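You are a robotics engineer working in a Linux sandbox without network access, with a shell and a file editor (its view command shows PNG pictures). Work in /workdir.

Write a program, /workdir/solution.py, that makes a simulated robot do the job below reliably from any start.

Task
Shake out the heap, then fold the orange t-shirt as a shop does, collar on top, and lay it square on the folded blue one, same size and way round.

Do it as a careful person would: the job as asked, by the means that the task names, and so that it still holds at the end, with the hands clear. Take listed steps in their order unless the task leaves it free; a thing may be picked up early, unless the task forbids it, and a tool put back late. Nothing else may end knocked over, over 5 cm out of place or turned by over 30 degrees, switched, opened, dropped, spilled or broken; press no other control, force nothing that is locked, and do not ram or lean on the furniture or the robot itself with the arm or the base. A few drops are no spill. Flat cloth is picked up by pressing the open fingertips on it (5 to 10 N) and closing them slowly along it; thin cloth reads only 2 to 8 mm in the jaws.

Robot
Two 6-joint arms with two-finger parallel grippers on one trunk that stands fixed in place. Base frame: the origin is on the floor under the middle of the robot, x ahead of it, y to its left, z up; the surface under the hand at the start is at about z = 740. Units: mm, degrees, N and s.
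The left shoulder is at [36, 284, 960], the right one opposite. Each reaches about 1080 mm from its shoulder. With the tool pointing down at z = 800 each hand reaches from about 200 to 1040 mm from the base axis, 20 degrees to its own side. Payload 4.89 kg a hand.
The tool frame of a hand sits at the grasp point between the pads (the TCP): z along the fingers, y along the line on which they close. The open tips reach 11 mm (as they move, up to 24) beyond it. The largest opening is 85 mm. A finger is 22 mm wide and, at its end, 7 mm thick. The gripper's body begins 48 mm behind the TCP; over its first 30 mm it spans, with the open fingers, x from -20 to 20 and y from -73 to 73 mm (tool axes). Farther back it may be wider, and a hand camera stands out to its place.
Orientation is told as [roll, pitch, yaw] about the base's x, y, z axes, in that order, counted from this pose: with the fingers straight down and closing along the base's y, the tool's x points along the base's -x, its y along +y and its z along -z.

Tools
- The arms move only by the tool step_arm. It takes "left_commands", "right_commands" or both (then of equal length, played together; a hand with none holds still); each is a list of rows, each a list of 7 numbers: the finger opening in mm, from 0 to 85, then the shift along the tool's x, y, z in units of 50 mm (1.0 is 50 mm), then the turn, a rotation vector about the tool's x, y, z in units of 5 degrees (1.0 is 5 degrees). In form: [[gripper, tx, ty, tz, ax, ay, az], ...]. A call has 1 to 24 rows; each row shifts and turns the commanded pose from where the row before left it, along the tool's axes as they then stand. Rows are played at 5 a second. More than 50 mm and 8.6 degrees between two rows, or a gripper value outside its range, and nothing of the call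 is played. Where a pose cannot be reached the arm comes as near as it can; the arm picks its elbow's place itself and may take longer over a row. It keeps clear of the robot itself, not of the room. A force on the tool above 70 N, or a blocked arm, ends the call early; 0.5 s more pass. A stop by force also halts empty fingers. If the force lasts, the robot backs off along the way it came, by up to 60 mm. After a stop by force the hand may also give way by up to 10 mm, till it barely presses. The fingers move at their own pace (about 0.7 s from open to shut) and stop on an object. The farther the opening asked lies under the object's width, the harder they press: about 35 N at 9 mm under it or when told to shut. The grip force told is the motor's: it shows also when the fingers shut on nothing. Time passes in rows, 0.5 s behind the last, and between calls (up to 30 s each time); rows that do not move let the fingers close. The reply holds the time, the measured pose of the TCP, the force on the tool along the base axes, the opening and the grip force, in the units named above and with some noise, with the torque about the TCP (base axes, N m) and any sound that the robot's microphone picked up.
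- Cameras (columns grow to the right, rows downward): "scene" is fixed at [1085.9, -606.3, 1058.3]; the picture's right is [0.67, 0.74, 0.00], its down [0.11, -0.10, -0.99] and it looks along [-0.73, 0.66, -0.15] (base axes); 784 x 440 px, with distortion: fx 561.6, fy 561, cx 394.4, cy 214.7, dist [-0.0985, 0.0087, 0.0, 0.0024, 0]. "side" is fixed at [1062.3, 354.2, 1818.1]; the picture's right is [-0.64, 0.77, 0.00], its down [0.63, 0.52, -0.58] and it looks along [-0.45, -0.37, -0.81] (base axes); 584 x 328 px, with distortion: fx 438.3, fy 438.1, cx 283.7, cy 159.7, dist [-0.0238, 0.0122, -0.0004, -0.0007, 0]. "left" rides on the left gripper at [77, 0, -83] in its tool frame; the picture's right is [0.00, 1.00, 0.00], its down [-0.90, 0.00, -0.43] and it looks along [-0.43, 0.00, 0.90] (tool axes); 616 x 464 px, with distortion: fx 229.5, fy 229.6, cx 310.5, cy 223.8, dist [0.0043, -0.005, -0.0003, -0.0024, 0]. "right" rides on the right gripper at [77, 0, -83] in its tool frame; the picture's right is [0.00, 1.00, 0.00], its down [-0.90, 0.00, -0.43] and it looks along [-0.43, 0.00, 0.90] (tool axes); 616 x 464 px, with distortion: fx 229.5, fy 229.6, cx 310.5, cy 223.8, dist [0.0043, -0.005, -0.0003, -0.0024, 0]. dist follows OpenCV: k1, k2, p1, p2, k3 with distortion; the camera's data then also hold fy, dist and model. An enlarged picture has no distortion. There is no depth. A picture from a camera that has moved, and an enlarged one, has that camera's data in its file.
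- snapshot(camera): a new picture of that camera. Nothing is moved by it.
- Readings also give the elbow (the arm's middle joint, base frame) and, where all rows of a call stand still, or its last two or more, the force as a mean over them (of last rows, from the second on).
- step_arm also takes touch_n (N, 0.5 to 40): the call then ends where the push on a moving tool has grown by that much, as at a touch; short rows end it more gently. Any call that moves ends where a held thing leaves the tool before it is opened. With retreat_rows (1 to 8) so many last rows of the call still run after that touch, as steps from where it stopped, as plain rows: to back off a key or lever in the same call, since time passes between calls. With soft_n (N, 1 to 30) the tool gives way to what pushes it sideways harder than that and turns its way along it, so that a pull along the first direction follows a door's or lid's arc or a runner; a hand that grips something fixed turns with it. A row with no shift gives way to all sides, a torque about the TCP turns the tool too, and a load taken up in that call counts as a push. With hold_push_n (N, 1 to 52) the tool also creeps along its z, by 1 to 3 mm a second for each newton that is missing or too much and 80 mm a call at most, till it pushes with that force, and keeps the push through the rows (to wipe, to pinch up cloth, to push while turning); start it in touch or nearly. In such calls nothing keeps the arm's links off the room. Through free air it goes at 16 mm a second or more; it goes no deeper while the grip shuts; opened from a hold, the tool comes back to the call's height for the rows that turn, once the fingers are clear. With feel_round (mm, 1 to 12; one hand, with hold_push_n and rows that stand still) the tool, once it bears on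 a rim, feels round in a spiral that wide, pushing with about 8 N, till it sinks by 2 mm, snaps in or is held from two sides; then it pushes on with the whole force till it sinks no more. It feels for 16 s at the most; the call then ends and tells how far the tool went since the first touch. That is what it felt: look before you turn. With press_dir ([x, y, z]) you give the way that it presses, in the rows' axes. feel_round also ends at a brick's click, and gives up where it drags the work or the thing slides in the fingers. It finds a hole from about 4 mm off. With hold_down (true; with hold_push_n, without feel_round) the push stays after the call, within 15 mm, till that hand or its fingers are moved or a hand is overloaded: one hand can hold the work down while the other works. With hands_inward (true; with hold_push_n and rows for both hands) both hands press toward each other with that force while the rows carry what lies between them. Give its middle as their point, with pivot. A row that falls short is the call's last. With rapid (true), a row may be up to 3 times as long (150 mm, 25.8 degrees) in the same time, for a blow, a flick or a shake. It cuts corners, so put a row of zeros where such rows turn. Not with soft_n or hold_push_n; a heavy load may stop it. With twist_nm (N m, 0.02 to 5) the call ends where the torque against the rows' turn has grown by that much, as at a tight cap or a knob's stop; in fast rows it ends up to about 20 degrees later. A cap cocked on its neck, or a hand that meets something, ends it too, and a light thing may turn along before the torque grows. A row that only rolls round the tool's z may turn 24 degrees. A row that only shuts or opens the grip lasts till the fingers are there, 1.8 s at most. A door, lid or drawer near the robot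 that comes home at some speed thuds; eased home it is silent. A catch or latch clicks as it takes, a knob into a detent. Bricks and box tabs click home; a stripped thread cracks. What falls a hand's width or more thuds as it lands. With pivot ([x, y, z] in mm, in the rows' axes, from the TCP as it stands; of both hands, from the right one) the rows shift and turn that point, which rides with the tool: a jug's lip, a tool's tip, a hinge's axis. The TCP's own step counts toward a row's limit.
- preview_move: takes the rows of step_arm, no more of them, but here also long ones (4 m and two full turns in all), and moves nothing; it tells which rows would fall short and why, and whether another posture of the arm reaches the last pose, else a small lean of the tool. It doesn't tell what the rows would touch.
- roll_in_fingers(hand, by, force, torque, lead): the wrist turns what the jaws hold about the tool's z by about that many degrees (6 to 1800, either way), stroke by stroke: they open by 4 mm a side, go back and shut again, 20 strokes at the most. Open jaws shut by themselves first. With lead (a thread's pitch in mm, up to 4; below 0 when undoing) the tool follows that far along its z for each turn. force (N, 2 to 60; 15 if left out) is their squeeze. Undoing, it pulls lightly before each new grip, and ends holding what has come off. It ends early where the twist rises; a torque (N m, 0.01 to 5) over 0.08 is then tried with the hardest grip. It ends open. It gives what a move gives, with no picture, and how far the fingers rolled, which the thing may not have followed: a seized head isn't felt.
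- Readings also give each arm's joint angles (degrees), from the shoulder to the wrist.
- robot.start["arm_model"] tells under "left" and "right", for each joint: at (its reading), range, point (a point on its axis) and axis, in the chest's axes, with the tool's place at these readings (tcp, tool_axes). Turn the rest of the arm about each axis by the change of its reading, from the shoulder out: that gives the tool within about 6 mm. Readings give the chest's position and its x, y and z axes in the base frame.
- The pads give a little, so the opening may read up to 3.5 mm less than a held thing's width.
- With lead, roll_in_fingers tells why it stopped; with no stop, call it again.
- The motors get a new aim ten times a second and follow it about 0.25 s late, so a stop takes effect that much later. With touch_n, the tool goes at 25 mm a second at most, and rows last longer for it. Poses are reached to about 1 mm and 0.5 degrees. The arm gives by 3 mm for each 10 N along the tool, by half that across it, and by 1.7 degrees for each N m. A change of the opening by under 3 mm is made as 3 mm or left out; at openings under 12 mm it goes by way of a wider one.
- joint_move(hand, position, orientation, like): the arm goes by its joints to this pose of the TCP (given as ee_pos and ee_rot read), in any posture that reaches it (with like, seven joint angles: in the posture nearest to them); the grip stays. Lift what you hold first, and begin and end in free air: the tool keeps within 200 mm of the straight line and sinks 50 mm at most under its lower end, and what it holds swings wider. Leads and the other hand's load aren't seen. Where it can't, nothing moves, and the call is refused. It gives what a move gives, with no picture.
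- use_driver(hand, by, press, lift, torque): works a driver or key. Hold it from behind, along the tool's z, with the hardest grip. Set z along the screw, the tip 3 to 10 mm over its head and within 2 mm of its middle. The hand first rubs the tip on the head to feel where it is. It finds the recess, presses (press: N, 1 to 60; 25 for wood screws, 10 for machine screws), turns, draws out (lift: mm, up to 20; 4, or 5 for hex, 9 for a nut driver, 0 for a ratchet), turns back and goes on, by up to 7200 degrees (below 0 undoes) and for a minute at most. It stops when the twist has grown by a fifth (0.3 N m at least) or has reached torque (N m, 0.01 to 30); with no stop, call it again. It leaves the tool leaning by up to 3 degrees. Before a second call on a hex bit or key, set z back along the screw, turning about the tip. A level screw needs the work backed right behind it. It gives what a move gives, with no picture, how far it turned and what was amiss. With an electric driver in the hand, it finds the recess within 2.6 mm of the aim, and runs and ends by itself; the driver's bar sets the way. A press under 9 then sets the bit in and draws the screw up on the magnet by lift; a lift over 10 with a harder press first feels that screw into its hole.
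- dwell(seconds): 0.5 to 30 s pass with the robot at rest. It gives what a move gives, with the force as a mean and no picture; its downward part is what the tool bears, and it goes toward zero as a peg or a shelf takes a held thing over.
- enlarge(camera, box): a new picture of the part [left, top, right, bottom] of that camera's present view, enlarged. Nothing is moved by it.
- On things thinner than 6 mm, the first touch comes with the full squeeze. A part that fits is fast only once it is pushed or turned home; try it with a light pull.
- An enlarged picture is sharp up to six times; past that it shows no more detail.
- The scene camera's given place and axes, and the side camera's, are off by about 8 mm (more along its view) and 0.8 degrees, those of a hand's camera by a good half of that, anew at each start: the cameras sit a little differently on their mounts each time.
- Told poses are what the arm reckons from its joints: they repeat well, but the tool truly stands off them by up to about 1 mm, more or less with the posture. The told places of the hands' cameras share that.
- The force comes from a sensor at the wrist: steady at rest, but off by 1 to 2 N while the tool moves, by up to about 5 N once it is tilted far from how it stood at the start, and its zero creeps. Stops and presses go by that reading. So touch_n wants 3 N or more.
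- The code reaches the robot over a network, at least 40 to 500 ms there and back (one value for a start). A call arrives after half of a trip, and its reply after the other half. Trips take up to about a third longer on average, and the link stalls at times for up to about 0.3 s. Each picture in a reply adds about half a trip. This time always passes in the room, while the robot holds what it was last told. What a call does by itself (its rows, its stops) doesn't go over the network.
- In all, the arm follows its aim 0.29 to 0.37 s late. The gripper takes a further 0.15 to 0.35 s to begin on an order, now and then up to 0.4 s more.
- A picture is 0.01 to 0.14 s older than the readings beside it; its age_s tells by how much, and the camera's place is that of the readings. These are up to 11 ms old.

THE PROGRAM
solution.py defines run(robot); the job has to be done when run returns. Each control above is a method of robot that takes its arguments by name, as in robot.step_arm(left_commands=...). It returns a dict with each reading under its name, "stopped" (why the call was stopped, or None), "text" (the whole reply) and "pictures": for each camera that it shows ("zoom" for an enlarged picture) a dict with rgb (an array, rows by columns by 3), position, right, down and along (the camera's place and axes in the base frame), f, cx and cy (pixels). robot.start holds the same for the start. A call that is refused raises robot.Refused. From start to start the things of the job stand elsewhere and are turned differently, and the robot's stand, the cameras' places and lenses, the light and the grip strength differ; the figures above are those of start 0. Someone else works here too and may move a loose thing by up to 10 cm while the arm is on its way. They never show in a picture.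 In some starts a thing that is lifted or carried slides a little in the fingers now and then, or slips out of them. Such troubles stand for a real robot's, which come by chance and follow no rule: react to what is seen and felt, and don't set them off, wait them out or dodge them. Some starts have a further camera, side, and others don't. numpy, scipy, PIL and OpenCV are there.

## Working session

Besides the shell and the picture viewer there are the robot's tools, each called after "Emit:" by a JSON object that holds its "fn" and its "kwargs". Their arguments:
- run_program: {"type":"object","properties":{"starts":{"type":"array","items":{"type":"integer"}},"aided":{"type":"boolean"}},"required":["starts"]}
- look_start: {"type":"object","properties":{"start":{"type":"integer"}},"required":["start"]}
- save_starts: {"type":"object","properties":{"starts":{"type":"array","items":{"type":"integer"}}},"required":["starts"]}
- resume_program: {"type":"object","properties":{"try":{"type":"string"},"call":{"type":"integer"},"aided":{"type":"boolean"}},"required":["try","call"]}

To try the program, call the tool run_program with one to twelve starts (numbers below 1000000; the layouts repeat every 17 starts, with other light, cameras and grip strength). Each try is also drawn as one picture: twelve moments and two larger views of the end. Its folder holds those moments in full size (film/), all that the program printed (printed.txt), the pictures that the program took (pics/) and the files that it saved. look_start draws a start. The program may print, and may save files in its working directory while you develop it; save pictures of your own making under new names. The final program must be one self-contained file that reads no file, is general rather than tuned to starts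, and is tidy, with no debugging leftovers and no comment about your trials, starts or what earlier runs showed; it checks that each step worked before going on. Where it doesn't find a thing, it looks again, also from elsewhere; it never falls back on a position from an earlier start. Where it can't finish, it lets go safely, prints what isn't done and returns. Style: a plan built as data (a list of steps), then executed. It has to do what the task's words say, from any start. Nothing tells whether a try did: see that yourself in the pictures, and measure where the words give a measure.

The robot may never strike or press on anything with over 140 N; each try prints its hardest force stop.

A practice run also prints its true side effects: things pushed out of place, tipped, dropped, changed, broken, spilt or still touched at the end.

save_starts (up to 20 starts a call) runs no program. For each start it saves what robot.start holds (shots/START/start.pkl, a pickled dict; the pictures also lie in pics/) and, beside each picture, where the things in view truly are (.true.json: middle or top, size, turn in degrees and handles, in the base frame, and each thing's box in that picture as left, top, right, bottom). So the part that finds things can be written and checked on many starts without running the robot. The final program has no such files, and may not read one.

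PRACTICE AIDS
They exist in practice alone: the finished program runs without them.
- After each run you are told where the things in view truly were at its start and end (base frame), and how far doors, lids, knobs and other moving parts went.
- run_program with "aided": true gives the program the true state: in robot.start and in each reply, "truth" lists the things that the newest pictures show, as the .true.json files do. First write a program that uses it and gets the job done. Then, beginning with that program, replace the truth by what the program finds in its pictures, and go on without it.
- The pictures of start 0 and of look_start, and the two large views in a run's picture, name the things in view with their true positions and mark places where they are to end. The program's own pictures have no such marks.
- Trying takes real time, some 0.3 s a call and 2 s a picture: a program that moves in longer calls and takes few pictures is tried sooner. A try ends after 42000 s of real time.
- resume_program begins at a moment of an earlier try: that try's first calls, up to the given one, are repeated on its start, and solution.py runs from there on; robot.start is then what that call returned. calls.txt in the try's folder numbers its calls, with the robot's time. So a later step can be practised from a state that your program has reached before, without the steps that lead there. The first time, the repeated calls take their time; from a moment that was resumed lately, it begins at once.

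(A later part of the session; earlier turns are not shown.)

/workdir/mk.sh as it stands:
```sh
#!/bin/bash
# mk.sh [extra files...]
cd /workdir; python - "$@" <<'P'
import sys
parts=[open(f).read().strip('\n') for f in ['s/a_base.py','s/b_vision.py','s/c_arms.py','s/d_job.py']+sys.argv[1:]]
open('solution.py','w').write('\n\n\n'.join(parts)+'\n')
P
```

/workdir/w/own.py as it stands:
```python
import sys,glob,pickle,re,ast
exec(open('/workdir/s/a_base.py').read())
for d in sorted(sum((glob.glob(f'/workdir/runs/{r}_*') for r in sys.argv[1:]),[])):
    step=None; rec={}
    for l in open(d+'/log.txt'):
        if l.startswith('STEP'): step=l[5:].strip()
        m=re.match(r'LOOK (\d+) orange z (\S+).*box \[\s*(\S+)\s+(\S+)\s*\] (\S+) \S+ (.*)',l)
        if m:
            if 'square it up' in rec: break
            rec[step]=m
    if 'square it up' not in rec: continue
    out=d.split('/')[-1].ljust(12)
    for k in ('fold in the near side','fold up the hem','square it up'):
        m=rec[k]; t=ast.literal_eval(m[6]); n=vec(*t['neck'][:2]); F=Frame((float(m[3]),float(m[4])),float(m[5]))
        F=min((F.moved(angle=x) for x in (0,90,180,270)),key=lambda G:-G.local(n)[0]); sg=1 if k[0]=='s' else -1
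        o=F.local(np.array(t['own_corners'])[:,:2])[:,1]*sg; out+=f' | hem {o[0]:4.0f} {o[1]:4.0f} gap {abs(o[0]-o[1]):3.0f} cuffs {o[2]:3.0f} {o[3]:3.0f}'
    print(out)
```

```bash
cd /workdir && cat s/d_job.py; cat s/z_debug.py
```

```text
# ---------------------------------------------------------------- where to work

# In the work frame, whose a runs from the collar to the hem: the outline (a, b) of the spread shirt,
# the places of its cuffs when it is first laid down, and where the left and the right hand pinch it.
FOOTPRINT = np.array([(a, side * b) for side in (1, -1) for a, b in
                      [(208, 0), (208, 80), *((a, 162) for a in range(208, -1, -26)),
                       (-55, 225), (-120, 235), (-170, 180), (-222, 60)]], float)
CUFFS = vec((-170, 228), (-170, -228))
PINCHES = [((180, 145), (-105, 220)), ((215, 63), (215, -63))]
FAR_HEM, FAR_SLEEVE = (180, -145), (-105, -220)


def awkwardness(frame):
    """How hard the arms have to stretch; where the left hand misses the far corner, the right one takes it."""
    def strain(hand, place):
        s = stretch(hand, at(frame.point(*place), 0), tool(0))
        return (s - np.clip(s, 300, 770)) ** 2 / 100

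    pinches = sum(strain("left", left) + strain("right", right) for left, right in PINCHES)
    far_side = strain("right", FAR_SLEEVE) + min(strain("left", FAR_HEM), 70 + strain("right", FAR_HEM))
    return (frame.heading - 45) ** 2 / 10 + pinches + far_side


def beside(box, places):
    """How far places lie outside a box; below 0 they are inside."""
    return (abs(box.frame.local(places)) - vec(box.long, box.wide) / 2).max(-1)


def crowding(frame):
    """How near the arms come to each other while they lay the shirt out."""
    def shortfall(a, z, half):
        ways = abreast(frame.moved(a), z, half, pitches=(0, 0))
        return max(60 - gap({hand: within_reach(hand, way.place, way.R) for hand, way in ways.items()}), 0)

    return shortfall(-170, 170, 232) + shortfall(-175, 335, 139)


def work_frame(view, free, pile):
    """The frame in which the spread shirt has room (free: a map of that) and both hands reach all of it."""
    options = []
    for origin in view.places[::2, ::2][(free[::2, ::2] > 160) & (view.places[::2, ::2, 0] < 800)]:
        for angle in range(30, 60, 5):
            frame = Frame(origin, angle)
            outline, cuffs = (origin + points @ np.array([frame.ahead, frame.left]) for points in (FOOTPRINT, CUFFS))
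            margin = min(view.value(free, outline).min(), beside(pile, np.vstack([outline, cuffs])).min() - 20)
            if margin > 4:
                options.append((max(35 - margin, 0) ** 2 / 15 + awkwardness(frame), frame))
    if not options:
        raise Missed("the table has no room for the shirt")
    options.sort(key=lambda option: option[0])
    return min(options[:200], key=lambda option: option[0] + crowding(option[1]))[1]


class Job:
    """The robot and what it knows of the scene."""

    def __init__(self, robot):
        self.arms = Arms(robot)
        self.eyes = Eyes(robot, self.arms)
        self.on_table = None  # tells how far places lie within the table's edge
        self.pile = self.pile_top = None  # the blue shirt's box and height
        self.work = self.axis = None  # frames: the work place, and the hem of the spread shirt
        self.top = None  # the a of the collar in the hem's frame
        self.sought = self.seen = None  # where and how to look for the shirt, and its outline if that is up to date
        self.by_the_cuffs = False  # whether the shirt was last laid down by its cuffs
        self.misses = 0

    def expect(self, middle, height=640, z=3):
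        self.sought, self.seen = (middle, height, z), None

    def lift_off(self):
        """The whole shirt is about to leave its place, for the work place."""
        self.axis, self.by_the_cuffs = None, False
        self.expect(self.work.origin)

    def shirt(self):
        if self.seen is None:
            self.seen = self.eyes.outline("orange", *self.sought)
        return self.seen

    def measure_pile(self, middle):
        blue = self.eyes.outline("blue", middle, 440, 50, measure=True)
        box = blue.collar_box()
        if not (blue.whole and blue.area > 0.85 * box.long * box.wide and 0.6 < box.wide / box.long < 0.95):
            raise Missed("the blue shirt does not show as a whole")
        self.pile = Box(box.frame, box.long + 2 * SOFT_EDGE, box.wide + 2 * SOFT_EDGE)
        self.pile_top = blue.view.z + SOFT_EDGE

    def take(self, grips, opening, floor=-1.0, least=EMPTY):
        """Pinch the shirt if it still lies as it was seen; after a miss, wider and a little harder."""
        if grips is None:
            raise Spoilt("the hands cannot reach the cloth")
        if floor < 20 and any(beside(self.pile, grip.place) < 20 for grip in grips.values()):
            raise Spoilt("the cloth lies on the pile")
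        shirt, self.seen = self.seen, None
        opening += 6 * self.misses
        self.arms.hover(grips, opening)
        for hand, grip in grips.items():
            if self.misses < 2 and not shirt.lies_as_in(self.eyes.glance(hand, grip.place, 60, shirt.view.z)):
                raise Missed("the shirt has been moved")
        self.arms.pinch(grips, opening, floor - self.misses, least if self.misses < 2 else EMPTY)

    def let_go(self):
        """Trail what a hand still holds out over the work place, and leave both hands open above the table."""
        arms, self.seen = self.arms, None
        hand = min(arms.holding, default=None)
        arms.holding &= {hand}
        arms.move({other: Way(opening=40) for other in SIDE if other != hand}, REST)
        if hand is not None:
            self.lift_off()
            R = tool(self.work.heading - 90 * SIDE[hand])

            def way(a, z, stride=SLOW):
                return {hand: Way(at(self.work.point(a, 30 * SIDE[hand]), z), R, stride=stride)}

            arms.move(arms.lift(430), {other: parked(other) for other in SIDE if other != hand})
            arms.move(way(150, 460, 80), *(way(150, z, FAST) for z in SHAKE))
            arms.move(way(-60, 170), way(-200, 15))
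            arms.release({hand: Way(opening=45)})
        arms.move(arms.lift(170))


# ---------------------------------------------------------------- ways of moving cloth

SHAKE = (450, 340, 340, 450, 450, 340, 340, 430)
TAUT = 14.0  # a side that one hand folds is drawn so far toward the hem, to straighten it
NARROWER = ((-300, -20), (5, 38))  # at these a, than the pile: the hem's folds open a little as the shirt is carried
ALL_LAYERS = 2.5  # the least that the jaws read on all the layers of the folded hem
PARCEL_HALF = 63.0  # half the distance between the hands on the folded shirt


def swing(begin, end, heights):
    """Frames with their heights on the way from one frame to another, turning by little each time."""
    turn = wrap(end.heading - begin.heading)
    for share in np.linspace(0, 1, int(abs(turn) // 35) + 2)[1:]:
        yield (Frame(begin.origin + share * (end.origin - begin.origin), begin.heading + share * turn),
               np.interp(share, (0, 1), heights))


def held_line(arms):
    """The frame between the two hands, and half their distance."""
    left, right = (arms.place(hand)[:2] for hand in SIDE)
    return Frame((left + right) / 2, heading(right - left) + 90), length(right - left) / 2


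def lay_down(job, frame, half, way, opening):
    """Lay the hanging shirt out along a way of points (a, z), and leave it."""
    job.arms.move(*(abreast(frame.moved(a), z, half) for a, z in way))
    job.arms.release(both(Way(opening=opening)), abreast(frame.moved(way[-1][0]), 65, half + 8))


def fold_over(job, landings, bow, roll, opening):
    """Carry the pinched edge in an arc to its landings (hand: place), and stroke it flat with open fingers.

    If a hand loses the cloth on the way up, the other one lays its part back."""
    arms = job.arms
    starts = {hand: (arms.place(hand)[:2], arms.wished[hand]) for hand in landings}

    def station(share, beyond=0.0, up=0.0, roll=roll, jaws=None):
        ways = {}
        for hand, (start, R) in starts.items():
            way, turn = landings[hand][:2] - start, math.pi * share
            place = start + way * (1 - math.cos(turn)) / 2 + beyond * unit(way)
            z = bow * length(way) / 2 * math.sin(turn) + share * landings[hand][2] + up
            rolled = math.degrees(math.asin(-R[:2, 2] @ unit(way)))
            leans = [lean(R, -way, (roll - less - rolled) * max(share - 0.3, 0) / 0.7) for less in range(0, 31, 3)]
            S = next((S for S in leans if clears(hand, at(place, z), S, job.on_table)), leans[-1])
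            ways[hand] = Way(at(place, z), S, jaws)
        return ways

    try:
        arms.move(*(station(k / 8) for k in range(1, 6)))
    except Slipped:
        arms.move(station(2 / 8), station(1 / 8), station(0, up=5))
        arms.release(station(0, up=5, jaws=30), station(0, up=60))
        raise Missed("the cloth slipped out of the fingers") from None
    try:
        arms.move(*(station(k / 8) for k in range(6, 9)))
    except Slipped:
        arms.move(station(1))
    stroke = [station(1, beyond, up, roll / 3) for beyond, up in ((15, -2), (42, -3), (42, 60))]
    arms.release(station(1, jaws=opening), *stroke)


def side_places(job, side):
    """Where to pinch one side of the spread shirt: where the sleeve stands out most, and by the hem's corner."""
    shirt = job.shirt()
    a, b = job.axis.local(shirt.view.places[shirt.mask]).T
    upper = a < -200
    sleeve = a[upper & (side * b > (side * b)[upper].max() - 20)].mean()
    hem = a[np.argmax(a + side * b)] - 25
    return {part: job.axis.point(a, side * ((side * shirt.sides(job.axis, a, 10)).max() - inset))
            for part, a, inset in (("sleeve", sleeve, 17), ("hem", hem, 13))}


def side_grips(job, places):
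    """Who takes which of the places (hand: part) and with what grips: all at once if that can be, else the first."""
    yaws = {"left": job.axis.heading + 180, "right": job.axis.heading}
    singly = [{hand: next(iter(places))} for hand in ("right", "left")]
    for parts in [{"left": "hem", "right": "sleeve"}] * (len(places) == 2) + singly:
        grips = pinch_grips({hand: Grip(places[part], yaws[hand], 0) for hand, part in parts.items()}, job.on_table)
        at_ease = grips and all(grip.pitch > -14 and abs(grip.yaw - yaws[hand]) < 35 for hand, grip in grips.items())
        if at_ease or grips and len(parts) == 1:
            return parts, grips
    raise Spoilt("the hands cannot reach the cloth")


def corner_grips(job):
    """Grips on two corners that lie on the bare table, or None.

    The cuffs are best, where they can be told; else the crisper and the further apart the better."""
    shirt = job.shirt()
    axis = job.axis or (shirt.hem() or [None])[0]

    def merit(corner):
        a, b = axis.local(corner.place) if axis else (0, 0)
        return corner.crispness + 2 * (a < -200 and abs(b) > 0.58 * HEM)

    corners = [(corner.place + 19 * corner.inward, merit(corner)) for corner in shirt.corners()]
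    corners = [(p, merit) for p, merit in corners if beside(job.pile, p) > 30 and job.on_table(p) > 10]
    pairs = [(p_merit + q_merit + length(q - p) / 300, p, q) for (p, p_merit), (q, q_merit)
             in itertools.permutations(corners, 2) if length(q - p) > 140 and abs(wrap(heading(q - p) + 80)) <= 90]
    options = (pinch_grips(facing({"left": p, "right": q}), job.on_table)
               for _, p, q in sorted(pairs, key=lambda pair: -pair[0]))
    return next(filter(None, options), None)


def fetch(job):
    """Pinch the shirt with one hand, wherever that is clear of the pile's rim and of the table's edge."""
    shirt = job.shirt()
    corners = sorted(shirt.corners(), key=lambda corner: -corner.crispness)
    inside = shirt.view.places[::20, ::20][room(shirt.view, shirt.mask)[::20, ::20] > 20]
    for place in [corner.place + 22 * corner.inward for corner in corners] + list(inside):
        if -35 < beside(job.pile, place) < 55 or job.on_table(place) < 25:
            continue
        for hand in sorted(SIDE, key=lambda hand: abs(length(place - SHOULDER[hand][:2]) - 520)):
            grips = pinch_grips({hand: Grip(place, heading(place - SHOULDER[hand][:2]), 0)}, job.on_table)
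            if grips:
                job.seen = None
                job.arms.hover(grips, 45)
                job.arms.pinch(grips, 45, job.arms.feel(hand, grips[hand], 45, 140) - 4)
                return
    raise Missed("no hand reaches the shirt")


def parcel_way(frame, z, pitches, roll=0):
    """A station for the hands on the folded shirt, as near to these pitches and this roll as the arms reach.

    Rolling about the shirt's edge only shifts it a little; a change of pitch twists it and may open its folds."""
    def rolled(angle):
        ways, cost, ahead = {}, 0.3 * abs(angle - roll), 0.5 * np.clip(roll - angle, 0, roll)
        for (hand, side), pitch in zip(SIDE.items(), pitches):
            options = {change: Way(at(frame.point(ahead, side * PARCEL_HALF), z),
                                   lean(tool(frame.heading - 90 * side, pitch + change), frame.ahead, angle))
                       for change in range(-20, 31, 2)}
            costs = {change: max(change, -3 * change) + 5 * misreach(hand, way) for change, way in options.items()}
            ways[hand], cost = options[min(costs, key=costs.get)], cost + min(costs.values())
        return cost + 3 * max(38 - gap(ways), 0), ways

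    ways = min(map(rolled, range(-30, 46, 5)), key=lambda option: option[0])[1]
    shift = sum(within_reach(hand, way.place, way.R)[0] - way.place for hand, way in ways.items())
    return {hand: way._replace(place=way.place + shift) for hand, way in ways.items()}


def parcel_grips(job, frame, half, wished):
    pitches = close_abreast(frame, 0, half, wished)
    return pinch_grips({hand: Grip(frame.point(0, side * half), frame.heading - 90 * side, pitch)
                        for (hand, side), pitch in zip(SIDE.items(), pitches)}, job.on_table)


def follow_pile(job):
    """From where the hands are, see whether the pile has been moved, and take its new place if so."""
    views = [job.eyes.glance(hand, job.pile.frame.origin, 280, job.pile_top - SOFT_EDGE) for hand in SIDE]
    try:
        box = Outline(views[0], views[0].blue | views[1].blue).box(job.pile.frame.heading)
    except Missed:
        return
    now = job.pile._replace(frame=box.frame)
    if misfit(job, box, 2 * SOFT_EDGE) < 10 and misplacement(now, job.pile) > 15:
        job.pile = now


def misplacement(box, pile):
    """How far the edges of a box lie off those of the pile, at the worst corner."""
    return max(abs(pile.frame.local(box.frame.point(a * box.long / 2, b * box.wide / 2))
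                   - vec(a * pile.long, b * pile.wide) / 2).max() for a in (1, -1) for b in (1, -1))


def carry_to_pile(job, edge, to_collar, floor, long):
    """Pinch the folded shirt at its fold (edge), hang it collar down and lay it out over the pile.

    The collar lies ahead of that frame (to_collar 1) or behind it (-1)."""
    arms, end = job.arms, 22 - long / 2
    at_the_pile = close_abreast(job.pile.frame.moved(end), job.pile_top, PARCEL_HALF, (6, 16))
    grips = parcel_grips(job, edge, PARCEL_HALF, at_the_pile)
    job.take(grips, 50, floor + 3)
    job.expect(job.pile.frame.origin, 450, job.pile_top + 16)
    pitches = [grips[hand].pitch for hand in SIDE]
    lifting = [(edge.moved(to_collar * a), floor + z) for a, z in ((40, 110), (130, 210), (140, 240))]
    beyond = job.pile.frame.moved(job.pile.long / 2 + 15)
    crossing = swing(lifting[-1][0], beyond, job.pile_top + vec(235, 210))
    arms.move(*(parcel_way(frame, z, pitches) for frame, z in [*lifting, *crossing]))
    follow_pile(job)

    def station(a, z):
        return parcel_way(job.pile.frame.moved(end + a), job.pile_top + z, pitches, roll=20)

    arms.move(station(170, 170), station(115, 135), station(38, 60), station(0, 15))
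    arms.release(both(Way(opening=36)), station(-18, 24), station(-45, 24), station(-45, 100))


# ---------------------------------------------------------------- the steps

def look_round(job):
    """Find the table, the pile, the heap and a place to work."""
    arms, eyes = job.arms, job.eyes
    eyes.survey()
    maps = eyes.maps(0)
    bare = maps[0].places[room(maps[0], mostly(maps, "table")) > 80]
    spot = min(bare, key=lambda place: length(place - SHOULDER["right"][:2] - 520 * along(20)), default=None)
    if spot is None:
        raise Missed("no bare part of the table is in view")
    arms.hover({"right": Grip(spot, 0, 0)}, 30)
    arms.table += arms.feel("right", Grip(spot, 0, 0), 30, 45)
    arms.take_bearings()

    job.measure_pile(eyes.find("blue", 50))
    maps = eyes.maps(0)
    top = table_top(maps)
    job.on_table = functools.partial(maps[0].value, room(maps[0], top))
    things = morph(~np.any([view.table | view.orange for view in maps], 0), cv2.MORPH_OPEN, 2)
    things &= beside(job.pile, maps[0].places) > 50
    job.work = work_frame(maps[0], room(maps[0], top & ~things), job.pile)
    job.expect(eyes.find("orange", 10), 420)


def shake_out(job):
    """Lift the shirt by two corners, draw it taut, shake it and lay it out so that its hem shows."""
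    arms, grips = job.arms, corner_grips(job)
    if grips is None:
        fetch(job)
        job.let_go()
        grips = corner_grips(job)
    job.take(grips, 30)
    job.lift_off()
    line, half = held_line(arms)
    aloft = job.work.moved(60)
    arms.move(*(abreast(frame, z, half, stride=80) for frame, z in [(line, 80), *swing(line, aloft, (80, 400))]))
    arms.move(abreast(aloft, 400, 240, stride=10), touch_n=3.5)
    half = held_line(arms)[1] - 10
    arms.move(*(abreast(aloft, z, half, stride=FAST) for z in SHAKE))
    job.by_the_cuffs = half > 0.58 * HEM
    way = [(110, 330), (-70, 120), (-170, 12)] if job.by_the_cuffs else [(-230, 430), (90, 100), (200, 6)]
    lay_down(job, job.work, half, way, 45)
    if job.shirt().hem() is None:
        raise Spoilt("the hem does not show yet")


def lies_flat(shirt):
    """Whether the shirt shows its full width from the hem to the shoulders, and the dip of its neck."""
    if shirt.hem() is None:
        return False
    axis = shirt.hem()[0]
    top = shirt.extent(axis)[0]
    if not LENGTH - 25 < -top < LENGTH + 20:
        return False
    body, arms, shoulders = (abs(vec(*(shirt.sides(axis, a) for a in stations)))
                             for stations in ((-25, -100, -170), (top + 110, top + 160), (top + 55,)))
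    return (abs(body - HEM / 2).max() < 15 and arms.min() > HEM / 2 - 15 and shoulders.min() > 0.36 * HEM
            and shirt.extent(axis, 0, 10)[0] > top + 3)


def spread(job):
    """Lift the shirt by the corners of its hem and draw it out flat over the work place."""
    hem = job.shirt().hem()
    if hem is None:
        raise Spoilt("the hem does not show")
    edge = hem[0].moved(-12, angle=180 * (abs(hem[0].heading) > 100))
    places = {hand: edge.point(0, side * (hem[1] / 2 - 18)) for hand, side in SIDE.items()}
    job.take(pinch_grips(facing(places), job.on_table), 28)
    a, z = (-175, 335) if job.by_the_cuffs and abs(wrap(edge.heading - job.work.heading)) < 30 else (-220, 430)
    job.lift_off()
    job.arms.move(*(abreast(*way, HEM / 2 - 20) for way in swing(edge, job.work.moved(a), (60, z))))
    lay_down(job, job.work, HEM / 2 - 20, [(90, 100), (200, 4)], 30)
    if not lies_flat(job.shirt()):
        raise (Spoilt if job.misses else Missed)("the shirt does not lie flat")
    hem = job.shirt().hem()[0]
    job.axis = Frame(hem.origin, heading(hem.origin - job.shirt().neck(hem)))
    job.top = job.shirt().extent(job.axis)[0]


def lay_face_down(job):
    """If the print shows, turn the shirt over like a page and spread it again."""
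    if job.shirt().print_area < 1200:
        return
    places = side_places(job, 1)
    job.take(pinch_grips(facing({"left": places["hem"], "right": places["sleeve"]}), job.on_table), 28)
    job.lift_off()
    line, half = held_line(job.arms)
    across = job.work.moved(job.work.local(line.origin)[0], angle=-90)
    lay_down(job, across, half, [(-130, 200), (-235, 410), (60, 110), (185, 6)], 30)
    raise Spoilt("the shirt lay face up and has been turned over")


def fold_side(job, side):
    """Fold one side in with its sleeve; what stays outside is pinched again."""
    def fold_line(a):
        """How far out the fold belongs; the second one makes up for a little of what the first lies off."""
        half = (job.pile.wide - np.interp(a, *NARROWER)) / 2
        return half if side < 0 else half + np.clip(shirt.sides(job.axis, a, 20)[0] + half + 3, -8, 8)

    def outside(place):
        a, b = job.axis.local(place)
        return side * b - fold_line(a)

    def landing(part, place):
        on_top = 20 + 4 * side if part == "sleeve" else 16 + 2 * side
        return at(place - side * (2 * outside(place) - 15 + 5 * side) * job.axis.left, on_top)

    landings = {}
    for rounds_left in (3, 2, 1, 0):
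        shirt = job.shirt()
        if abs(shirt.extent(job.axis) - (job.top, 15)).max() > 28:
            raise Spoilt("the shirt has shifted")
        places = {part: place for part, place in side_places(job, side).items() if outside(place) > 14}
        if not places or not rounds_left:
            break
        landings = {part: landings.get(part, landing(part, place)) for part, place in places.items()}
        parts, grips = side_grips(job, places)
        if len(places) > len(parts):
            landings["hem"] += at(TAUT * job.axis.ahead, 0)
        job.take(grips, 28)
        fold_over(job, {hand: landings.pop(part) for hand, part in parts.items()}, bow=0.9, roll=30, opening=22)
    for a in range(-25, -350, -40):
        off = abs((side * shirt.sides(job.axis, a)).max() - fold_line(a))
        if off > np.interp(a, (-300, -20), (22, 30)):
            raise Spoilt(f"the fold lies {off:.0f} mm off")


def misfit(job, box, slack=0.0):
    return max(abs(box.long + slack - job.pile.long), abs(box.wide + slack - job.pile.wide))


def fold_hem(job):
    """Fold the hem up to the shoulders."""
    shirt = job.shirt()
    strip, long, _ = shirt.box(job.axis.heading)
    if abs(long + job.top - 15) > 30:
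        raise Spoilt("the shirt does not lie as a strip")
    if abs(strip.local(shirt.neck(strip))[1]) > 22:
        raise Spoilt("the collar does not lie in the middle")
    fold = job.pile.long - 4 - long / 2
    right, left = shirt.sides(strip, long / 2 - 28)
    middle, half = (left + right) / 2, np.clip((left - right) / 2 - 23, 48, PARCEL_HALF)
    end = np.mean([shirt.extent(strip, middle + side * half, 10)[1] for side in SIDE.values()]) - 15
    job.take(parcel_grips(job, strip.moved(end, middle), half, (14, 14)), 40, -0.5, ALL_LAYERS)
    job.expect(strip.point(fold - job.pile.long / 2), 480, 12)
    fold_over(job, {hand: at(strip.point(2 * fold - end + 38, side * half), 28) for hand, side in SIDE.items()},
              bow=0.85, roll=20, opening=26)
    box = job.shirt().box(strip.heading)
    if misfit(job, box, 8) > 22 or job.shirt().area < 0.82 * box.long * box.wide:
        raise Spoilt(f"the folded shirt measures {box.long:.0f} by {box.wide:.0f} mm")


def stack(job):
    """Turn the folded shirt over onto the pile."""
    shirt = job.shirt()
    job.measure_pile(job.pile.frame.origin)
    box = shirt.box(job.axis.heading)
    carry_to_pile(job, box.frame.moved(shirt.extent(box.frame, 0, 75)[1] - 13), -1, 0.0, box.long)


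def square_up(job):
    """See that the shirt lies square on the pile, collar on top; lay it again where it lies off."""
    for rounds_left in (2, 1, 0):
        shirt = job.shirt()
        box = shirt.box(job.pile.frame.heading)
        off = misplacement(box, job.pile)
        bared = shirt.view.blue & ~morph(shirt.mask, cv2.MORPH_DILATE, 30) & (beside(job.pile, shirt.view.places) < 100)
        if misfit(job, box) > 24 or shirt.print_area < 1200 or shirt.area < 0.8 * box.long * box.wide:
            raise Spoilt(f"the shirt lies untidy on the pile, {box.long:.0f} by {box.wide:.0f} mm")
        if shirt.bulge(box) > 16:
            raise Spoilt(f"a part of the shirt sticks out by {shirt.bulge(box):.0f} mm")
        if off < 22 and bared.sum() < 500:
            print(f"The shirt lies on the pile: {box.long:.0f} by {box.wide:.0f} mm, its edges within {off:.0f} mm.")
            return
        edge = box.frame.moved(shirt.extent(box.frame, 0, 75)[0] + 13)
        if off < 22 or not rounds_left or max(beside(job.pile, edge.point(0, b)) for b in (-70, 70)) > 0:
            raise Spoilt("the shirt lies off the pile")
        carry_to_pile(job, edge, 1, job.pile_top, box.long - 12)


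# A step that misses is tried again; after three misses, or if it spoils the shirt, the job goes back.
Step = namedtuple("Step", "name action arguments back_to")
PLAN = [
    Step("look round", look_round, (), "look round"),
    Step("shake out the heap", shake_out, (), "shake out the heap"),
    Step("spread the shirt", spread, (), "shake out the heap"),
    Step("lay it face down", lay_face_down, (), "spread the shirt"),
    Step("fold in the far side", fold_side, (-1,), "spread the shirt"),
    Step("fold in the near side", fold_side, (1,), "shake out the heap"),
    Step("fold up the hem", fold_hem, (), "shake out the heap"),
    Step("lay it on the pile", stack, (), "shake out the heap"),
    Step("square it up", square_up, (), "shake out the heap"),
]
MOST_SETBACKS, MOST_SECONDS = 30, 1200


def run(robot):
    job, names = Job(robot), [step.name for step in PLAN]
    troubles = (Missed, Spoilt, robot.Refused, ValueError, cv2.error)  # the last two: a picture lacks a shape
    index = setbacks = 0
    while index < len(PLAN):
        step = PLAN[index]
        try:
            step.action(job, *step.arguments)
            index, job.misses = index + 1, 0
        except troubles as trouble:
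            print(f"{step.name}: {trouble}")
            setbacks, job.misses = setbacks + 1, job.misses + 1
            if job.misses == 3 or not isinstance(trouble, Missed):
                index, job.misses = names.index(step.back_to), 0
            for _ in range(3):
                with contextlib.suppress(*troubles):
                    job.let_go()
                    break
            if setbacks > MOST_SETBACKS or job.arms.reading["time_s"] > MOST_SECONDS:
                break
    with contextlib.suppress(*troubles):
        job.arms.release(both(Way(opening=OPEN)), job.arms.lift(170), {hand: parked(hand) for hand in SIDE})
    if index < len(PLAN):
        print("Not done: " + ", ".join(names[index:]))
import pickle, time, traceback
_T0 = time.time(); _LOOKS = []; _GL = []
def note(*a):
    open('log.txt', 'a').write(' '.join(str(x) for x in a) + '\n')
def _truth(r, name='orange'):
    for t in r.get('truth') or []:
        if t['name'].startswith(name): return t
_play = Arms.play
def play(self, points, **o):
    try:
        return _play(self, points, **o)
    finally:
        r = self.reading
        s = f"  {r['time_s']:.0f}s w{time.time()-_T0:.0f} n{len(points)-1} {(r.get('stopped') or '')[:70]}"
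        for h in SIDE:
            s += f" |{h[0]} {self.pose(h)[0].round().astype(int).tolist()} {np.round(r[h+'_ee_rot']).astype(int).tolist()} F{np.round(r[h+'_wrist_force']).astype(int).tolist()} w{r[h+'_grip_width']}"
        note(s)
Arms.play = play
_outline = Eyes.outline
def outline(self, colour, *a, **k):
    o = _outline(self, colour, *a, **k)
    p = o.view.picture
    _LOOKS.append(dict(p, position=p['position'] + 740 * UP, colour=colour, z=o.view.z)); pickle.dump(_LOOKS, open('looks.pkl', 'wb'))
    b = o.collar_box(); t = _truth(self.arms.reading, 'orange' if colour == 'orange' else 'folded blue')
    note(f"LOOK {len(_LOOKS)-1} {colour} z {o.view.z:.1f} area {o.area:.0f} print {o.print_area:.0f} whole {o.whole} box {b.frame.origin.round(1)} {b.frame.heading:.1f} {b.long:.0f}x{b.wide:.0f}",
         t and {k: t[k] for k in ('centre', 'yaw', 'corners', 'own_corners', 'neck', 'lies_open', 'top_z') if k in t})
    return o
Eyes.outline = outline
_lies = Outline.lies_as_in
def lies_as_in(self, view):
    before = self.view.value(self.mask, view.places)
    note('   glance', (morph(before, cv2.MORPH_ERODE, 10) & view.table).sum(), (~morph(before, cv2.MORPH_DILATE, 10) & view.orange).sum(), 'seen', view.seen.mean().round(2))
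    return _lies(self, view)
Outline.lies_as_in = lies_as_in
def _wrap(step):
    def action(job, *a):
        note('STEP', step.name)
        try:
            step.action(job, *a)
        except Exception as e:
            note('  TROUBLE', type(e).__name__, e); raise
        if step.action is look_round:
            note('  table', job.arms.table, 'work', job.work.origin, job.work.heading, 'pile', job.pile.frame.origin, job.pile.frame.heading, job.pile[1:], job.pile_top)
            pickle.dump([(h, job.arms.robot.start['pictures'][h]) for h in SIDE] + job.eyes.shots, open('survey.pkl', 'wb'))
        if step.action is fold_side or step.action is spread:
            note('  extent', job.shirt().extent(job.axis).round(), [job.shirt().sides(job.axis, a).round().tolist() for a in (-25, -100, -200, -300, -360)])
    return step._replace(action=action)
PLAN = [_wrap(s) for s in PLAN]
MOST_SETBACKS = 1
```

```bash
cd /workdir && ./mk.sh s/z_debug.py && python -c "import ast;ast.parse(open('solution.py').read())" && cp -r s s_020
```

```text
(no output)
```

Emit:
{"fn": "run_program", "kwargs": {"starts": [204,217,3,12,8,16], "aided": true}}

```text
start 204: the program ran to its end; ended at 175 s after 93 calls; force stops 0; side effects: none; picture: runs/020_start204/film.png
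truly, at the start (base frame, mm): orange t-shirt middle [742.0, -9.0, 772.0], its own corners (two of the hem, then the upper outer ends) [[685.0, 46.0, 741.0], [740.0, -2.0, 741.0], [703.0, -113.0, 741.0], [761.0, 83.0, 741.0]], the middle of its top edge [782.0, -86.0, 745.0], 21% lying open; folded blue t-shirt middle [786.0, 262.0, 779.0], turned -135.0 degrees; folded white t-shirt middle [795.0, 257.0, 758.0], turned -138.0 degrees; wicker mat middle [793.0, 262.0, 744.0], turned -137.0 degrees
truly, at the end (base frame, mm): orange t-shirt middle [782.0, 266.0, 802.0], its own corners (two of the hem, then the upper outer ends) [[864.0, 202.0, 798.0], [836.0, 175.0, 799.0], [827.0, 279.0, 812.0], [773.0, 202.0, 799.0]], the middle of its top edge [864.0, 191.0, 798.0], 26% lying open
truly, parts that move: odds and ends drawer slides from 0 (shut) to 435 (open) mm: 0 at the start, 0 to 0 on the way, 0 at the end; coffee mill crank turns from 0 (shut) to 360 (open) degrees: -0 at the start, -0 to -0 on the way, -0 at the end
The shirt lies on the pile: 226 by 187 mm, its edges within 6 mm.

start 217: the program ran to its end; ended at 176 s after 89 calls; force stops 0; side effects: none; picture: runs/020_start217/film.png
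truly, at the start (base frame, mm): orange t-shirt middle [679.0, -181.0, 772.0], its own corners (two of the hem, then the upper outer ends) [[602.0, -163.0, 741.0], [674.0, -175.0, 741.0], [700.0, -289.0, 741.0], [647.0, -92.0, 741.0]], the middle of its top edge [754.0, -225.0, 745.0], 20% lying open; folded blue t-shirt middle [536.0, 96.0, 779.0], turned -87.0 degrees; folded white t-shirt middle [547.0, 101.0, 758.0], turned -90.0 degrees; wicker mat middle [541.0, 101.0, 744.0], turned -89.0 degrees
truly, at the end (base frame, mm): orange t-shirt middle [522.0, 95.0, 805.0], its own corners (two of the hem, then the upper outer ends) [[598.0, 118.0, 796.0], [595.0, 76.0, 794.0], [565.0, 109.0, 821.0], [552.0, 77.0, 813.0]], the middle of its top edge [639.0, 105.0, 791.0], 28% lying open
truly, parts that move: coffee mill crank turns from 0 (shut) to 360 (open) degrees: -0 at the start, -0 to -0 on the way, -0 at the end; odds and ends drawer slides from 0 (shut) to 435 (open) mm: 0 at the start, 0 to 0 on the way, 0 at the end; grounds drawer slides from 0 (shut) to 85 (open) mm: 0 at the start, 0 to 0 on the way, 0 at the end
The shirt lies on the pile: 236 by 195 mm, its edges within 4 mm.

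start 3: the program ran to its end; ended at 169 s after 82 calls; force stops 0; side effects: none; picture: runs/020_start3/film.png
truly, at the start (base frame, mm): orange t-shirt middle [626.0, -50.0, 772.0], its own corners (two of the hem, then the upper outer ends) [[547.0, -45.0, 741.0], [620.0, -46.0, 741.0], [663.0, -154.0, 741.0], [581.0, 33.0, 741.0]], the middle of its top edge [707.0, -83.0, 745.0], 20% lying open; folded blue t-shirt middle [474.0, 240.0, 779.0], turned -91.0 degrees; folded white t-shirt middle [484.0, 242.0, 758.0], turned -94.0 degrees; wicker mat middle [479.0, 244.0, 744.0], turned -92.0 degrees; coffee mill crank middle [970.0, 496.0, 1023.0], turned to -0.0 degrees (shut 0.0, open 360.0)
truly, at the end (base frame, mm): orange t-shirt middle [460.0, 239.0, 805.0], its own corners (two of the hem, then the upper outer ends) [[531.0, 270.0, 813.0], [523.0, 215.0, 807.0], [487.0, 270.0, 814.0], [515.0, 217.0, 806.0]], the middle of its top edge [581.0, 235.0, 791.0], 28% lying open
truly, parts that move: coffee mill crank turns from 0 (shut) to 360 (open) degrees: -0 at the start, -0 to -0 on the way, -0 at the end
The shirt lies on the pile: 240 by 192 mm, its edges within 8 mm.

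start 12: the program ran to its end; ended at 148 s after 82 calls; force stops 0; side effects: none; picture: runs/020_start12/film.png
truly, at the start (base frame, mm): orange t-shirt middle [784.0, -49.0, 772.0], its own corners (two of the hem, then the upper outer ends) [[733.0, 11.0, 741.0], [783.0, -42.0, 741.0], [735.0, -148.0, 741.0], [813.0, 41.0, 741.0]], the middle of its top edge [817.0, -130.0, 745.0], 21% lying open; folded blue t-shirt middle [860.0, 323.0, 779.0], turned -130.0 degrees; folded white t-shirt middle [874.0, 319.0, 758.0], turned -133.0 degrees; wicker mat middle [867.0, 323.0, 744.0], turned -131.0 degrees
truly, at the end (base frame, mm): orange t-shirt middle [852.0, 326.0, 803.0], its own corners (two of the hem, then the upper outer ends) [[954.0, 295.0, 796.0], [899.0, 249.0, 797.0], [855.0, 315.0, 809.0], [843.0, 280.0, 813.0]], the middle of its top edge [937.0, 251.0, 791.0], 27% lying open
truly, parts that move: odds and ends drawer slides from 0 (shut) to 435 (open) mm: 0 at the start, 0 to 0 on the way, 0 at the end; coffee mill crank turns from 0 (shut) to 360 (open) degrees: -0 at the start, -0 to -0 on the way, -0 at the end
The shirt lies on the pile: 227 by 189 mm, its edges within 6 mm.

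start 8: the program ran to its end; ended at 160 s after 82 calls; force stops 0; side effects: none; picture: runs/020_start8/film.png
truly, at the start (base frame, mm): orange t-shirt middle [767.0, -97.0, 772.0], its own corners (two of the hem, then the upper outer ends) [[695.0, -64.0, 741.0], [763.0, -91.0, 741.0], [765.0, -208.0, 741.0], [755.0, -4.0, 741.0]], the middle of its top edge [831.0, -157.0, 745.0], 21% lying open
truly, at the end (base frame, mm): orange t-shirt middle [857.0, 258.0, 805.0], its own corners (two of the hem, then the upper outer ends) [[933.0, 212.0, 798.0], [889.0, 206.0, 798.0], [864.0, 250.0, 819.0], [859.0, 220.0, 806.0]], the middle of its top edge [951.0, 182.0, 791.0], 28% lying open
truly, parts that move: odds and ends drawer slides from 0 (shut) to 435 (open) mm: 0 at the start, 0 to 0 on the way, 0 at the end; coffee mill crank turns from 0 (shut) to 360 (open) degrees: -0 at the start, -0 to -0 on the way, -0 at the end
The shirt lies on the pile: 228 by 188 mm, its edges within 8 mm.

start 16: the program ran to its end; ended at 172 s after 82 calls; force stops 0; side effects: none; picture: runs/020_start16/film.png
truly, at the start (base frame, mm): orange t-shirt middle [790.0, 21.0, 772.0], its own corners (two of the hem, then the upper outer ends) [[728.0, 70.0, 741.0], [787.0, 28.0, 741.0], [761.0, -86.0, 741.0], [800.0, 115.0, 741.0]], the middle of its top edge [837.0, -52.0, 745.0], 21% lying open; folded blue t-shirt middle [877.0, 389.0, 779.0], turned -134.0 degrees; folded white t-shirt middle [887.0, 385.0, 758.0], turned -136.0 degrees; wicker mat middle [884.0, 389.0, 744.0], turned -135.0 degrees
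truly, at the end (base frame, mm): orange t-shirt middle [869.0, 397.0, 804.0], its own corners (two of the hem, then the upper outer ends) [[961.0, 354.0, 799.0], [884.0, 311.0, 796.0], [950.0, 395.0, 813.0], [879.0, 345.0, 810.0]], the middle of its top edge [946.0, 311.0, 791.0], 27% lying open
truly, parts that move: odds and ends drawer slides from 0 (shut) to 435 (open) mm: 0 at the start, 0 to 0 on the way, 0 at the end; coffee mill crank turns from 0 (shut) to 360 (open) degrees: -0 at the start, -0 to -0 on the way, -0 at the end; grounds drawer slides from 0 (shut) to 85 (open) mm: 0 at the start, 0 to 0 on the way, 0 at the end
The shirt lies on the pile: 231 by 195 mm, its edges within 10 mm.
```

```bash
cd /workdir && python w/fin.py 020; python w/own.py 020; python w/hemend.py 020; python w/neck.py 020 | tail -20; grep -h "TROUBLE" runs/020_*/log.txt; cat w/fin.py
```

```text
3 ear side seen 435x182 true 418x142 top 47
3  the hem seen 223x180 true 206x156 top 44
3 re it up seen 240x192 true 217x164 top 89 corners [[-109, 79], [-110, -85], [107, -80], [75, 85]] own [[56, 31], [49, -24], [12, 30], [41, -22]] neck [107.  -3.]
8 ear side seen 439x187 true 412x150 top 39
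8  the hem seen 222x185 true 201x167 top 42
8 re it up seen 228x188 true 218x164 top 89 corners [[-86, 85], [-102, -79], [116, -78], [108, 86]] own [[82, 10], [51, -22], [5, -3], [19, -29]] neck [115.  -3.]
12 ear side seen 440x183 true 414x143 top 34
12  the hem seen 214x182 true 190x163 top 43
12 re it up seen 227x189 true 206x162 top 86 corners [[-104, 79], [-102, -83], [105, -86], [96, 83]] own [[90, 39], [77, -32], [1, -9], [15, -44]] neck [105.  -6.]
16 ear side seen 442x179 true 418x156 top 36
16  the hem seen 220x179 true 195x162 top 45
16 re it up seen 231x195 true 208x154 top 87 corners [[-106, 78], [-114, -75], [94, -89], [96, 92]] own [[85, 33], [59, -51], [48, 55], [32, -30]] neck [104.  -8.]
204 ear side seen 438x179 true 414x136 top 30
204  the hem seen 217x177 true 193x171 top 40
204 re it up seen 226x187 true 199x162 top 80 corners [[-100, 82], [-98, -80], [101, -86], [91, 94]] own [[98, 13], [97, -26], [17, 41], [33, -52]] neck [105.   5.]
217 ear side seen 438x191 true 412x125 top 43
217  the hem seen 223x191 true 196x163 top 45
217 re it up seen 236x195 true 212x160 top 88 corners [[-113, 78], [-107, -81], [99, -92], [99, 80]] own [[63, 19], [58, -23], [30, 11], [15, -20]] neck [103.   4.]
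020_start12  | hem    9  -15 gap  23 cuffs -14 -47 | hem    6  -19 gap  26 cuffs -12 -47 | hem   43  -28 gap  71 cuffs  -7 -41
020_start16  | hem    6  -17 gap  22 cuffs  52 -42 | hem    1  -15 gap  15 cuffs  52 -43 | hem   36  -50 gap  86 cuffs  56 -30
020_start204 | hem  -10  -23 gap  13 cuffs  45 -50 | hem    6  -20 gap  26 cuffs  44 -54 | hem   12  -42 gap  54 cuffs  39 -55
020_start217 | hem  -11  -16 gap   6 cuffs  13 -16 | hem    3   -9 gap  12 cuffs  11 -19 | hem   20  -22 gap  42 cuffs  13 -18
020_start3   | hem   -1  -22 gap  21 cuffs  30 -21 | hem    0  -24 gap  24 cuffs  27 -25 | hem   27  -27 gap  55 cuffs  28 -25
020_start8   | hem   -3    3 gap   6 cuffs  -9 -31 | hem   -2   -0 gap   2 cuffs -10 -33 | hem   11  -21 gap  32 cuffs  -3 -29
ns/020_start12 439 183 [-10, 0, -5, -2, -2, -6, -6, -3, -4] ['4.0', '3.6'] [-17, -16]
ns/020_start16 442 178 [-10, -7, -6, -4, -3, -3, -2, 0, -2] ['3.1', '3.9'] [-18, -18]
s/020_start204 438 179 [-14, -7, -8, -7, -6, -1, 0, -1, -35] ['4.5', '5.6'] [-20, -18]
s/020_start217 438 192 [-50, -2, 0, -7, -5, -4, -4, -3, -14] ['3.6', '4.9'] [-17, -17]
uns/020_start3 435 182 [-5, -3, -3, -2, -2, -2, -1, 0, -27] ['2.9', '3.6'] [-16, -16]
uns/020_start8 439 187 [-5, -3, -4, -3, -2, -4, -4, 0, -27] ['3.2', '4.4'] [-17, -17]
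020_start12 | skew 0.1 neck b 3 | 1 [-84. 221.] | 5 [-82. 101.] | -7 | 2
020_start16 | skew -2.2 neck b -1 | -6 [-90. 212.] | 0 [-83.  95.] | -8 | 4
020_start204 | skew 0.1 neck b -1 | -6 [-92. 214.] | 1 [-86.  93.] | -5 | -2
020_start217 | skew -1.3 neck b 14 | 2 [-98. 198.] | 3 [-97.  93.] | 4 | -5
020_start3 | skew 0.3 neck b -16 | -16 [-87. 215.] | -9 [-84.  98.] | -9 | 9
020_start8 | skew 1.0 neck b 3 | 2 [-89. 210.] | 5 [-87. 100.] | -6 | 1
# fin.py RUN [starts]: the package before the transfer and on the pile, in the pile's frame, with true boxes
import sys,glob,pickle,re,ast
exec(open('/workdir/s/a_base.py').read()); exec(open('/workdir/s/b_vision.py').read())
run=sys.argv[1]; only=sys.argv[2:]; cols=[]; N=264; S=330
def draw(p,F,z,boxes,txt):
    g=np.linspace(S/2,-S/2,N*2); A,B=np.meshgrid(g,g,indexing='ij'); xy=F.origin+A[...,None]*F.ahead+B[...,None]*F.left
    u,v=pixels(p,np.dstack([xy,np.full(A.shape,740+z)])); im=cv2.resize(cv2.remap(p['rgb'],u,v,cv2.INTER_LINEAR),(N,N),interpolation=cv2.INTER_AREA)
    for c,col in boxes: cv2.polylines(im,[((S/2-F.local(c))[:,::-1]*N/S*8).astype('i4')],True,col,1,cv2.LINE_AA,3)
    cv2.putText(im,txt,(2,14),0,.5,(255,255,0),1); return im
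for d in sorted(glob.glob(f'/workdir/runs/{run}_*'),key=lambda d:int(d.split('start')[-1])):
    s=d.split('start')[-1]
    if only and s not in only: continue
    L=pickle.load(open(d+'/looks.pkl','rb')); step=None; rec={}; blue=None
    for l in open(d+'/log.txt'):
        if l.startswith('STEP'): step=l[5:].strip()
        if l.startswith('LOOK'):
            m=re.match(r'LOOK (\d+) (\w+) z (\S+).*box \[\s*(\S+)\s+(\S+)\s*\] (\S+) (\d+)x(\d+) (.*)',l); t=ast.literal_eval(m[9]) if m[9][0]=='{' else None
            e=(int(m[1]),Frame((float(m[4]),float(m[5])),float(m[6])),t,f'{m[7]}x{m[8]}')
            if m[2]=='blue': blue=e
            elif 'square it up' not in rec or step=='square it up' and 'back' not in rec: rec[step]=e; rec['pile']=blue
            else: rec['back']=1
    if 'square it up' not in rec: continue
    b=rec['pile']; P=Frame(b[2]['centre'],b[2]['yaw']+90) if b[2] else b[1]
    nom=np.array([P.point(a*114.5,c*94.5) for a,c in((1,1),(1,-1),(-1,-1),(-1,1))]); col=[]
    for k,z in (('fold in the near side',8),('fold up the hem',15),('square it up',66)):
        if k not in rec: continue
        i,F,t,sz=rec[k]; bx=[]; msg=f'{s} {k[-8:]} seen {sz}'
        if k=='square it up': F=P; bx=[(nom,(0,255,255))]
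        if t:
            c=np.array(t['corners'])[:,:2]; bx.append((c,(255,255,255))); q=F.local(c); e=np.linalg.norm(c-np.roll(c,1,0),axis=1)
            msg+=f" true {max(e):.0f}x{min(e):.0f} top {t['top_z']-740:.0f}"
            if k=='square it up': msg+=f" corners {q.round().astype(int).tolist()} own {F.local(np.array(t['own_corners'])[:,:2]).round().astype(int).tolist()} neck {F.local(np.array(t['neck'][:2])).round()}"
        print(msg)
        if k!='fold in the near side': col.append(draw(L[i],F,z,bx,s))
    cols.append(np.vstack(col))
cv2.imwrite('/workdir/w/o.jpg',np.hstack(cols)[:,:,::-1],[1,92])
```

View /workdir/w/o.jpg

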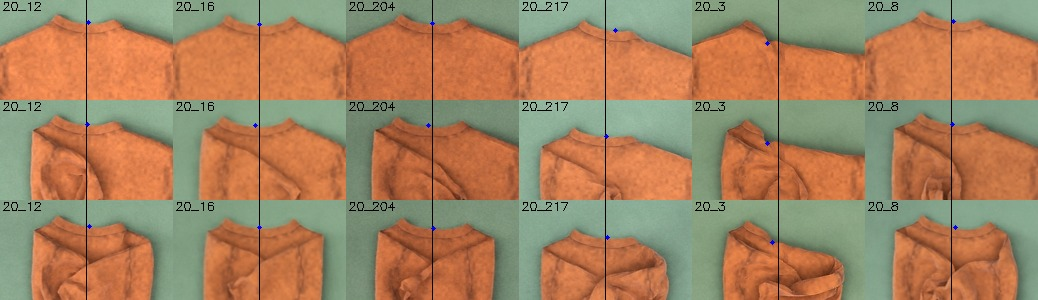

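```bash
cd /workdir && python w/fin.py 020 >/dev/null; cp w/o.jpg w/o1.jpg; cat w/looks.py; grep "^LOOK\|^STEP\|TROUBLE\|extent" runs/020_start3/log.txt | cut -c1-170
```

```text
import sys,glob,pickle
exec(open('/workdir/s/a_base.py').read()); exec(open('/workdir/s/b_vision.py').read())
# usage: looks.py run size first last span [starts..]: one row per start; span 0 = fit
run=sys.argv[1]; N=int(sys.argv[2]); a,z=int(sys.argv[3]),int(sys.argv[4]); span=float(sys.argv[5]); only=sys.argv[6:]
rows=[]
for d in sorted(glob.glob(f'/workdir/runs/{run}_*'),key=lambda d:int(d.split('start')[-1])):
    s=d.split('start')[-1]
    if only and s not in only: continue
    ims=[]
    L=[(i,p) for i,p in enumerate(pickle.load(open(d+'/looks.pkl','rb'))) if p.get('colour')!='blue']
    for i,p in L[a:z or None]:
        zz=740+p.get('z',10)
        v=TopView(p,vec(700,-100),800,zz,5.); m=largest(morph(v.orange,cv2.MORPH_OPEN,1))
        if not m.any(): m=v.seen
        q=v.places[m]; c=(q.min(0)+q.max(0))/2; sp=span or max(np.ptp(q,axis=0).max()*1.15,330)
        v=TopView(p,c,sp/2,zz,sp/N/1.5); rgb=v.redrawn(p,zz)[0].astype('u1')
        im=cv2.resize(np.ascontiguousarray(rgb.transpose(1,0,2)[::-1,::-1]),(N,N),interpolation=cv2.INTER_AREA)
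        cv2.putText(im,f'{s}:{i}',(2,14),0,.5,(255,255,0),1); ims.append(im)
    if ims: rows.append(ims)
W=max(1,1600//N); rows=[r[i:i+W] for r in rows for i in range(0,len(r),W)]
n=max(map(len,rows)); rows=[r+[np.zeros((N,N,3),'u1')]*(n-len(r)) for r in rows]
img=np.hstack([np.vstack(r) for r in rows]) if n<len(rows) and len(rows)*N<=1900 and n<4 else np.vstack([np.hstack(r) for r in rows])
cv2.imwrite('/workdir/w/o.jpg',img[:,:,::-1],[1,90])
STEP look round
LOOK 0 blue z 46.0 area 35397 print 0 whole True box [471.8 241.3] 0.2 216x178 {'centre': [474.0, 240.0, 779.0], 'yaw': -91.0}
STEP shake out the heap
LOOK 1 orange z 3.0 area 30108 print 63 whole True box [627.  -49.6] 125.5 243x166 {'centre': [626.0, -50.0, 772.0], 'corners': [[532.0, 12.0, 744.0], [660.0, -173.0, 748
LOOK 2 orange z 3.0 area 97100 print 64 whole True box [ 558.  -203.4] -44.7 462x316 {'centre': [515.0, -221.0, 747.0], 'corners': [[301.0, -147.0, 743.0], [668.0, -423.0
STEP spread the shirt
LOOK 3 orange z 3.0 area 136473 print 2 whole True box [ 619.8 -151.8] 125.0 467x452 {'centre': [588.0, -162.0, 745.0], 'corners': [[333.0, -111.0, 748.0], [654.0, -380.0
  extent [-418.    8.] [[-163.0, 161.0], [-162.0, 161.0], [-157.0, 163.0], [-226.0, 239.0], [-188.0, 183.0]]
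STEP lay it face down
STEP fold in the far side
LOOK 4 orange z 3.0 area 102922 print 1 whole True box [ 549.1 -106.1] -129.5 433x331 {'centre': [567.0, -145.0, 746.0], 'corners': [[335.0, -109.0, 747.0], [515.0, -362.
  extent [-419.   17.] [[-80.0, 154.0], [-84.0, 157.0], [-84.0, 161.0], [-85.0, 240.0], [-87.0, 178.0]]
STEP fold in the near side
LOOK 5 orange z 3.0 area 67071 print 0 whole True box [ 596.2 -146.7] -125.8 435x182 {'centre': [590.0, -157.0, 749.0], 'corners': [[436.0, -225.0, 759.0], [545.0, -360.0
  extent [-417.   17.] [[-75.0, 76.0], [-80.0, 80.0], [-81.0, 87.0], [-82.0, 94.0], [-84.0, 96.0]]
STEP fold up the hem
LOOK 6 orange z 12.0 area 34982 print 0 whole True box [ 542.1 -219.6] -124.9 223x180 {'centre': [552.0, -212.0, 755.0], 'corners': [[436.0, -248.0, 763.0], [555.0, -349.
STEP lay it on the pile
LOOK 7 blue z 46.0 area 35404 print 0 whole True box [471.9 241.2] 0.2 216x178 {'centre': [474.0, 240.0, 779.0], 'yaw': -91.0}
STEP square it up
LOOK 8 orange z 67.5 area 40374 print 3605 whole True box [471.8 241.4] 1.1 240x192 {'centre': [460.0, 239.0, 805.0], 'corners': [[366.0, 321.0, 810.0], [363.0, 157.0, 81
```

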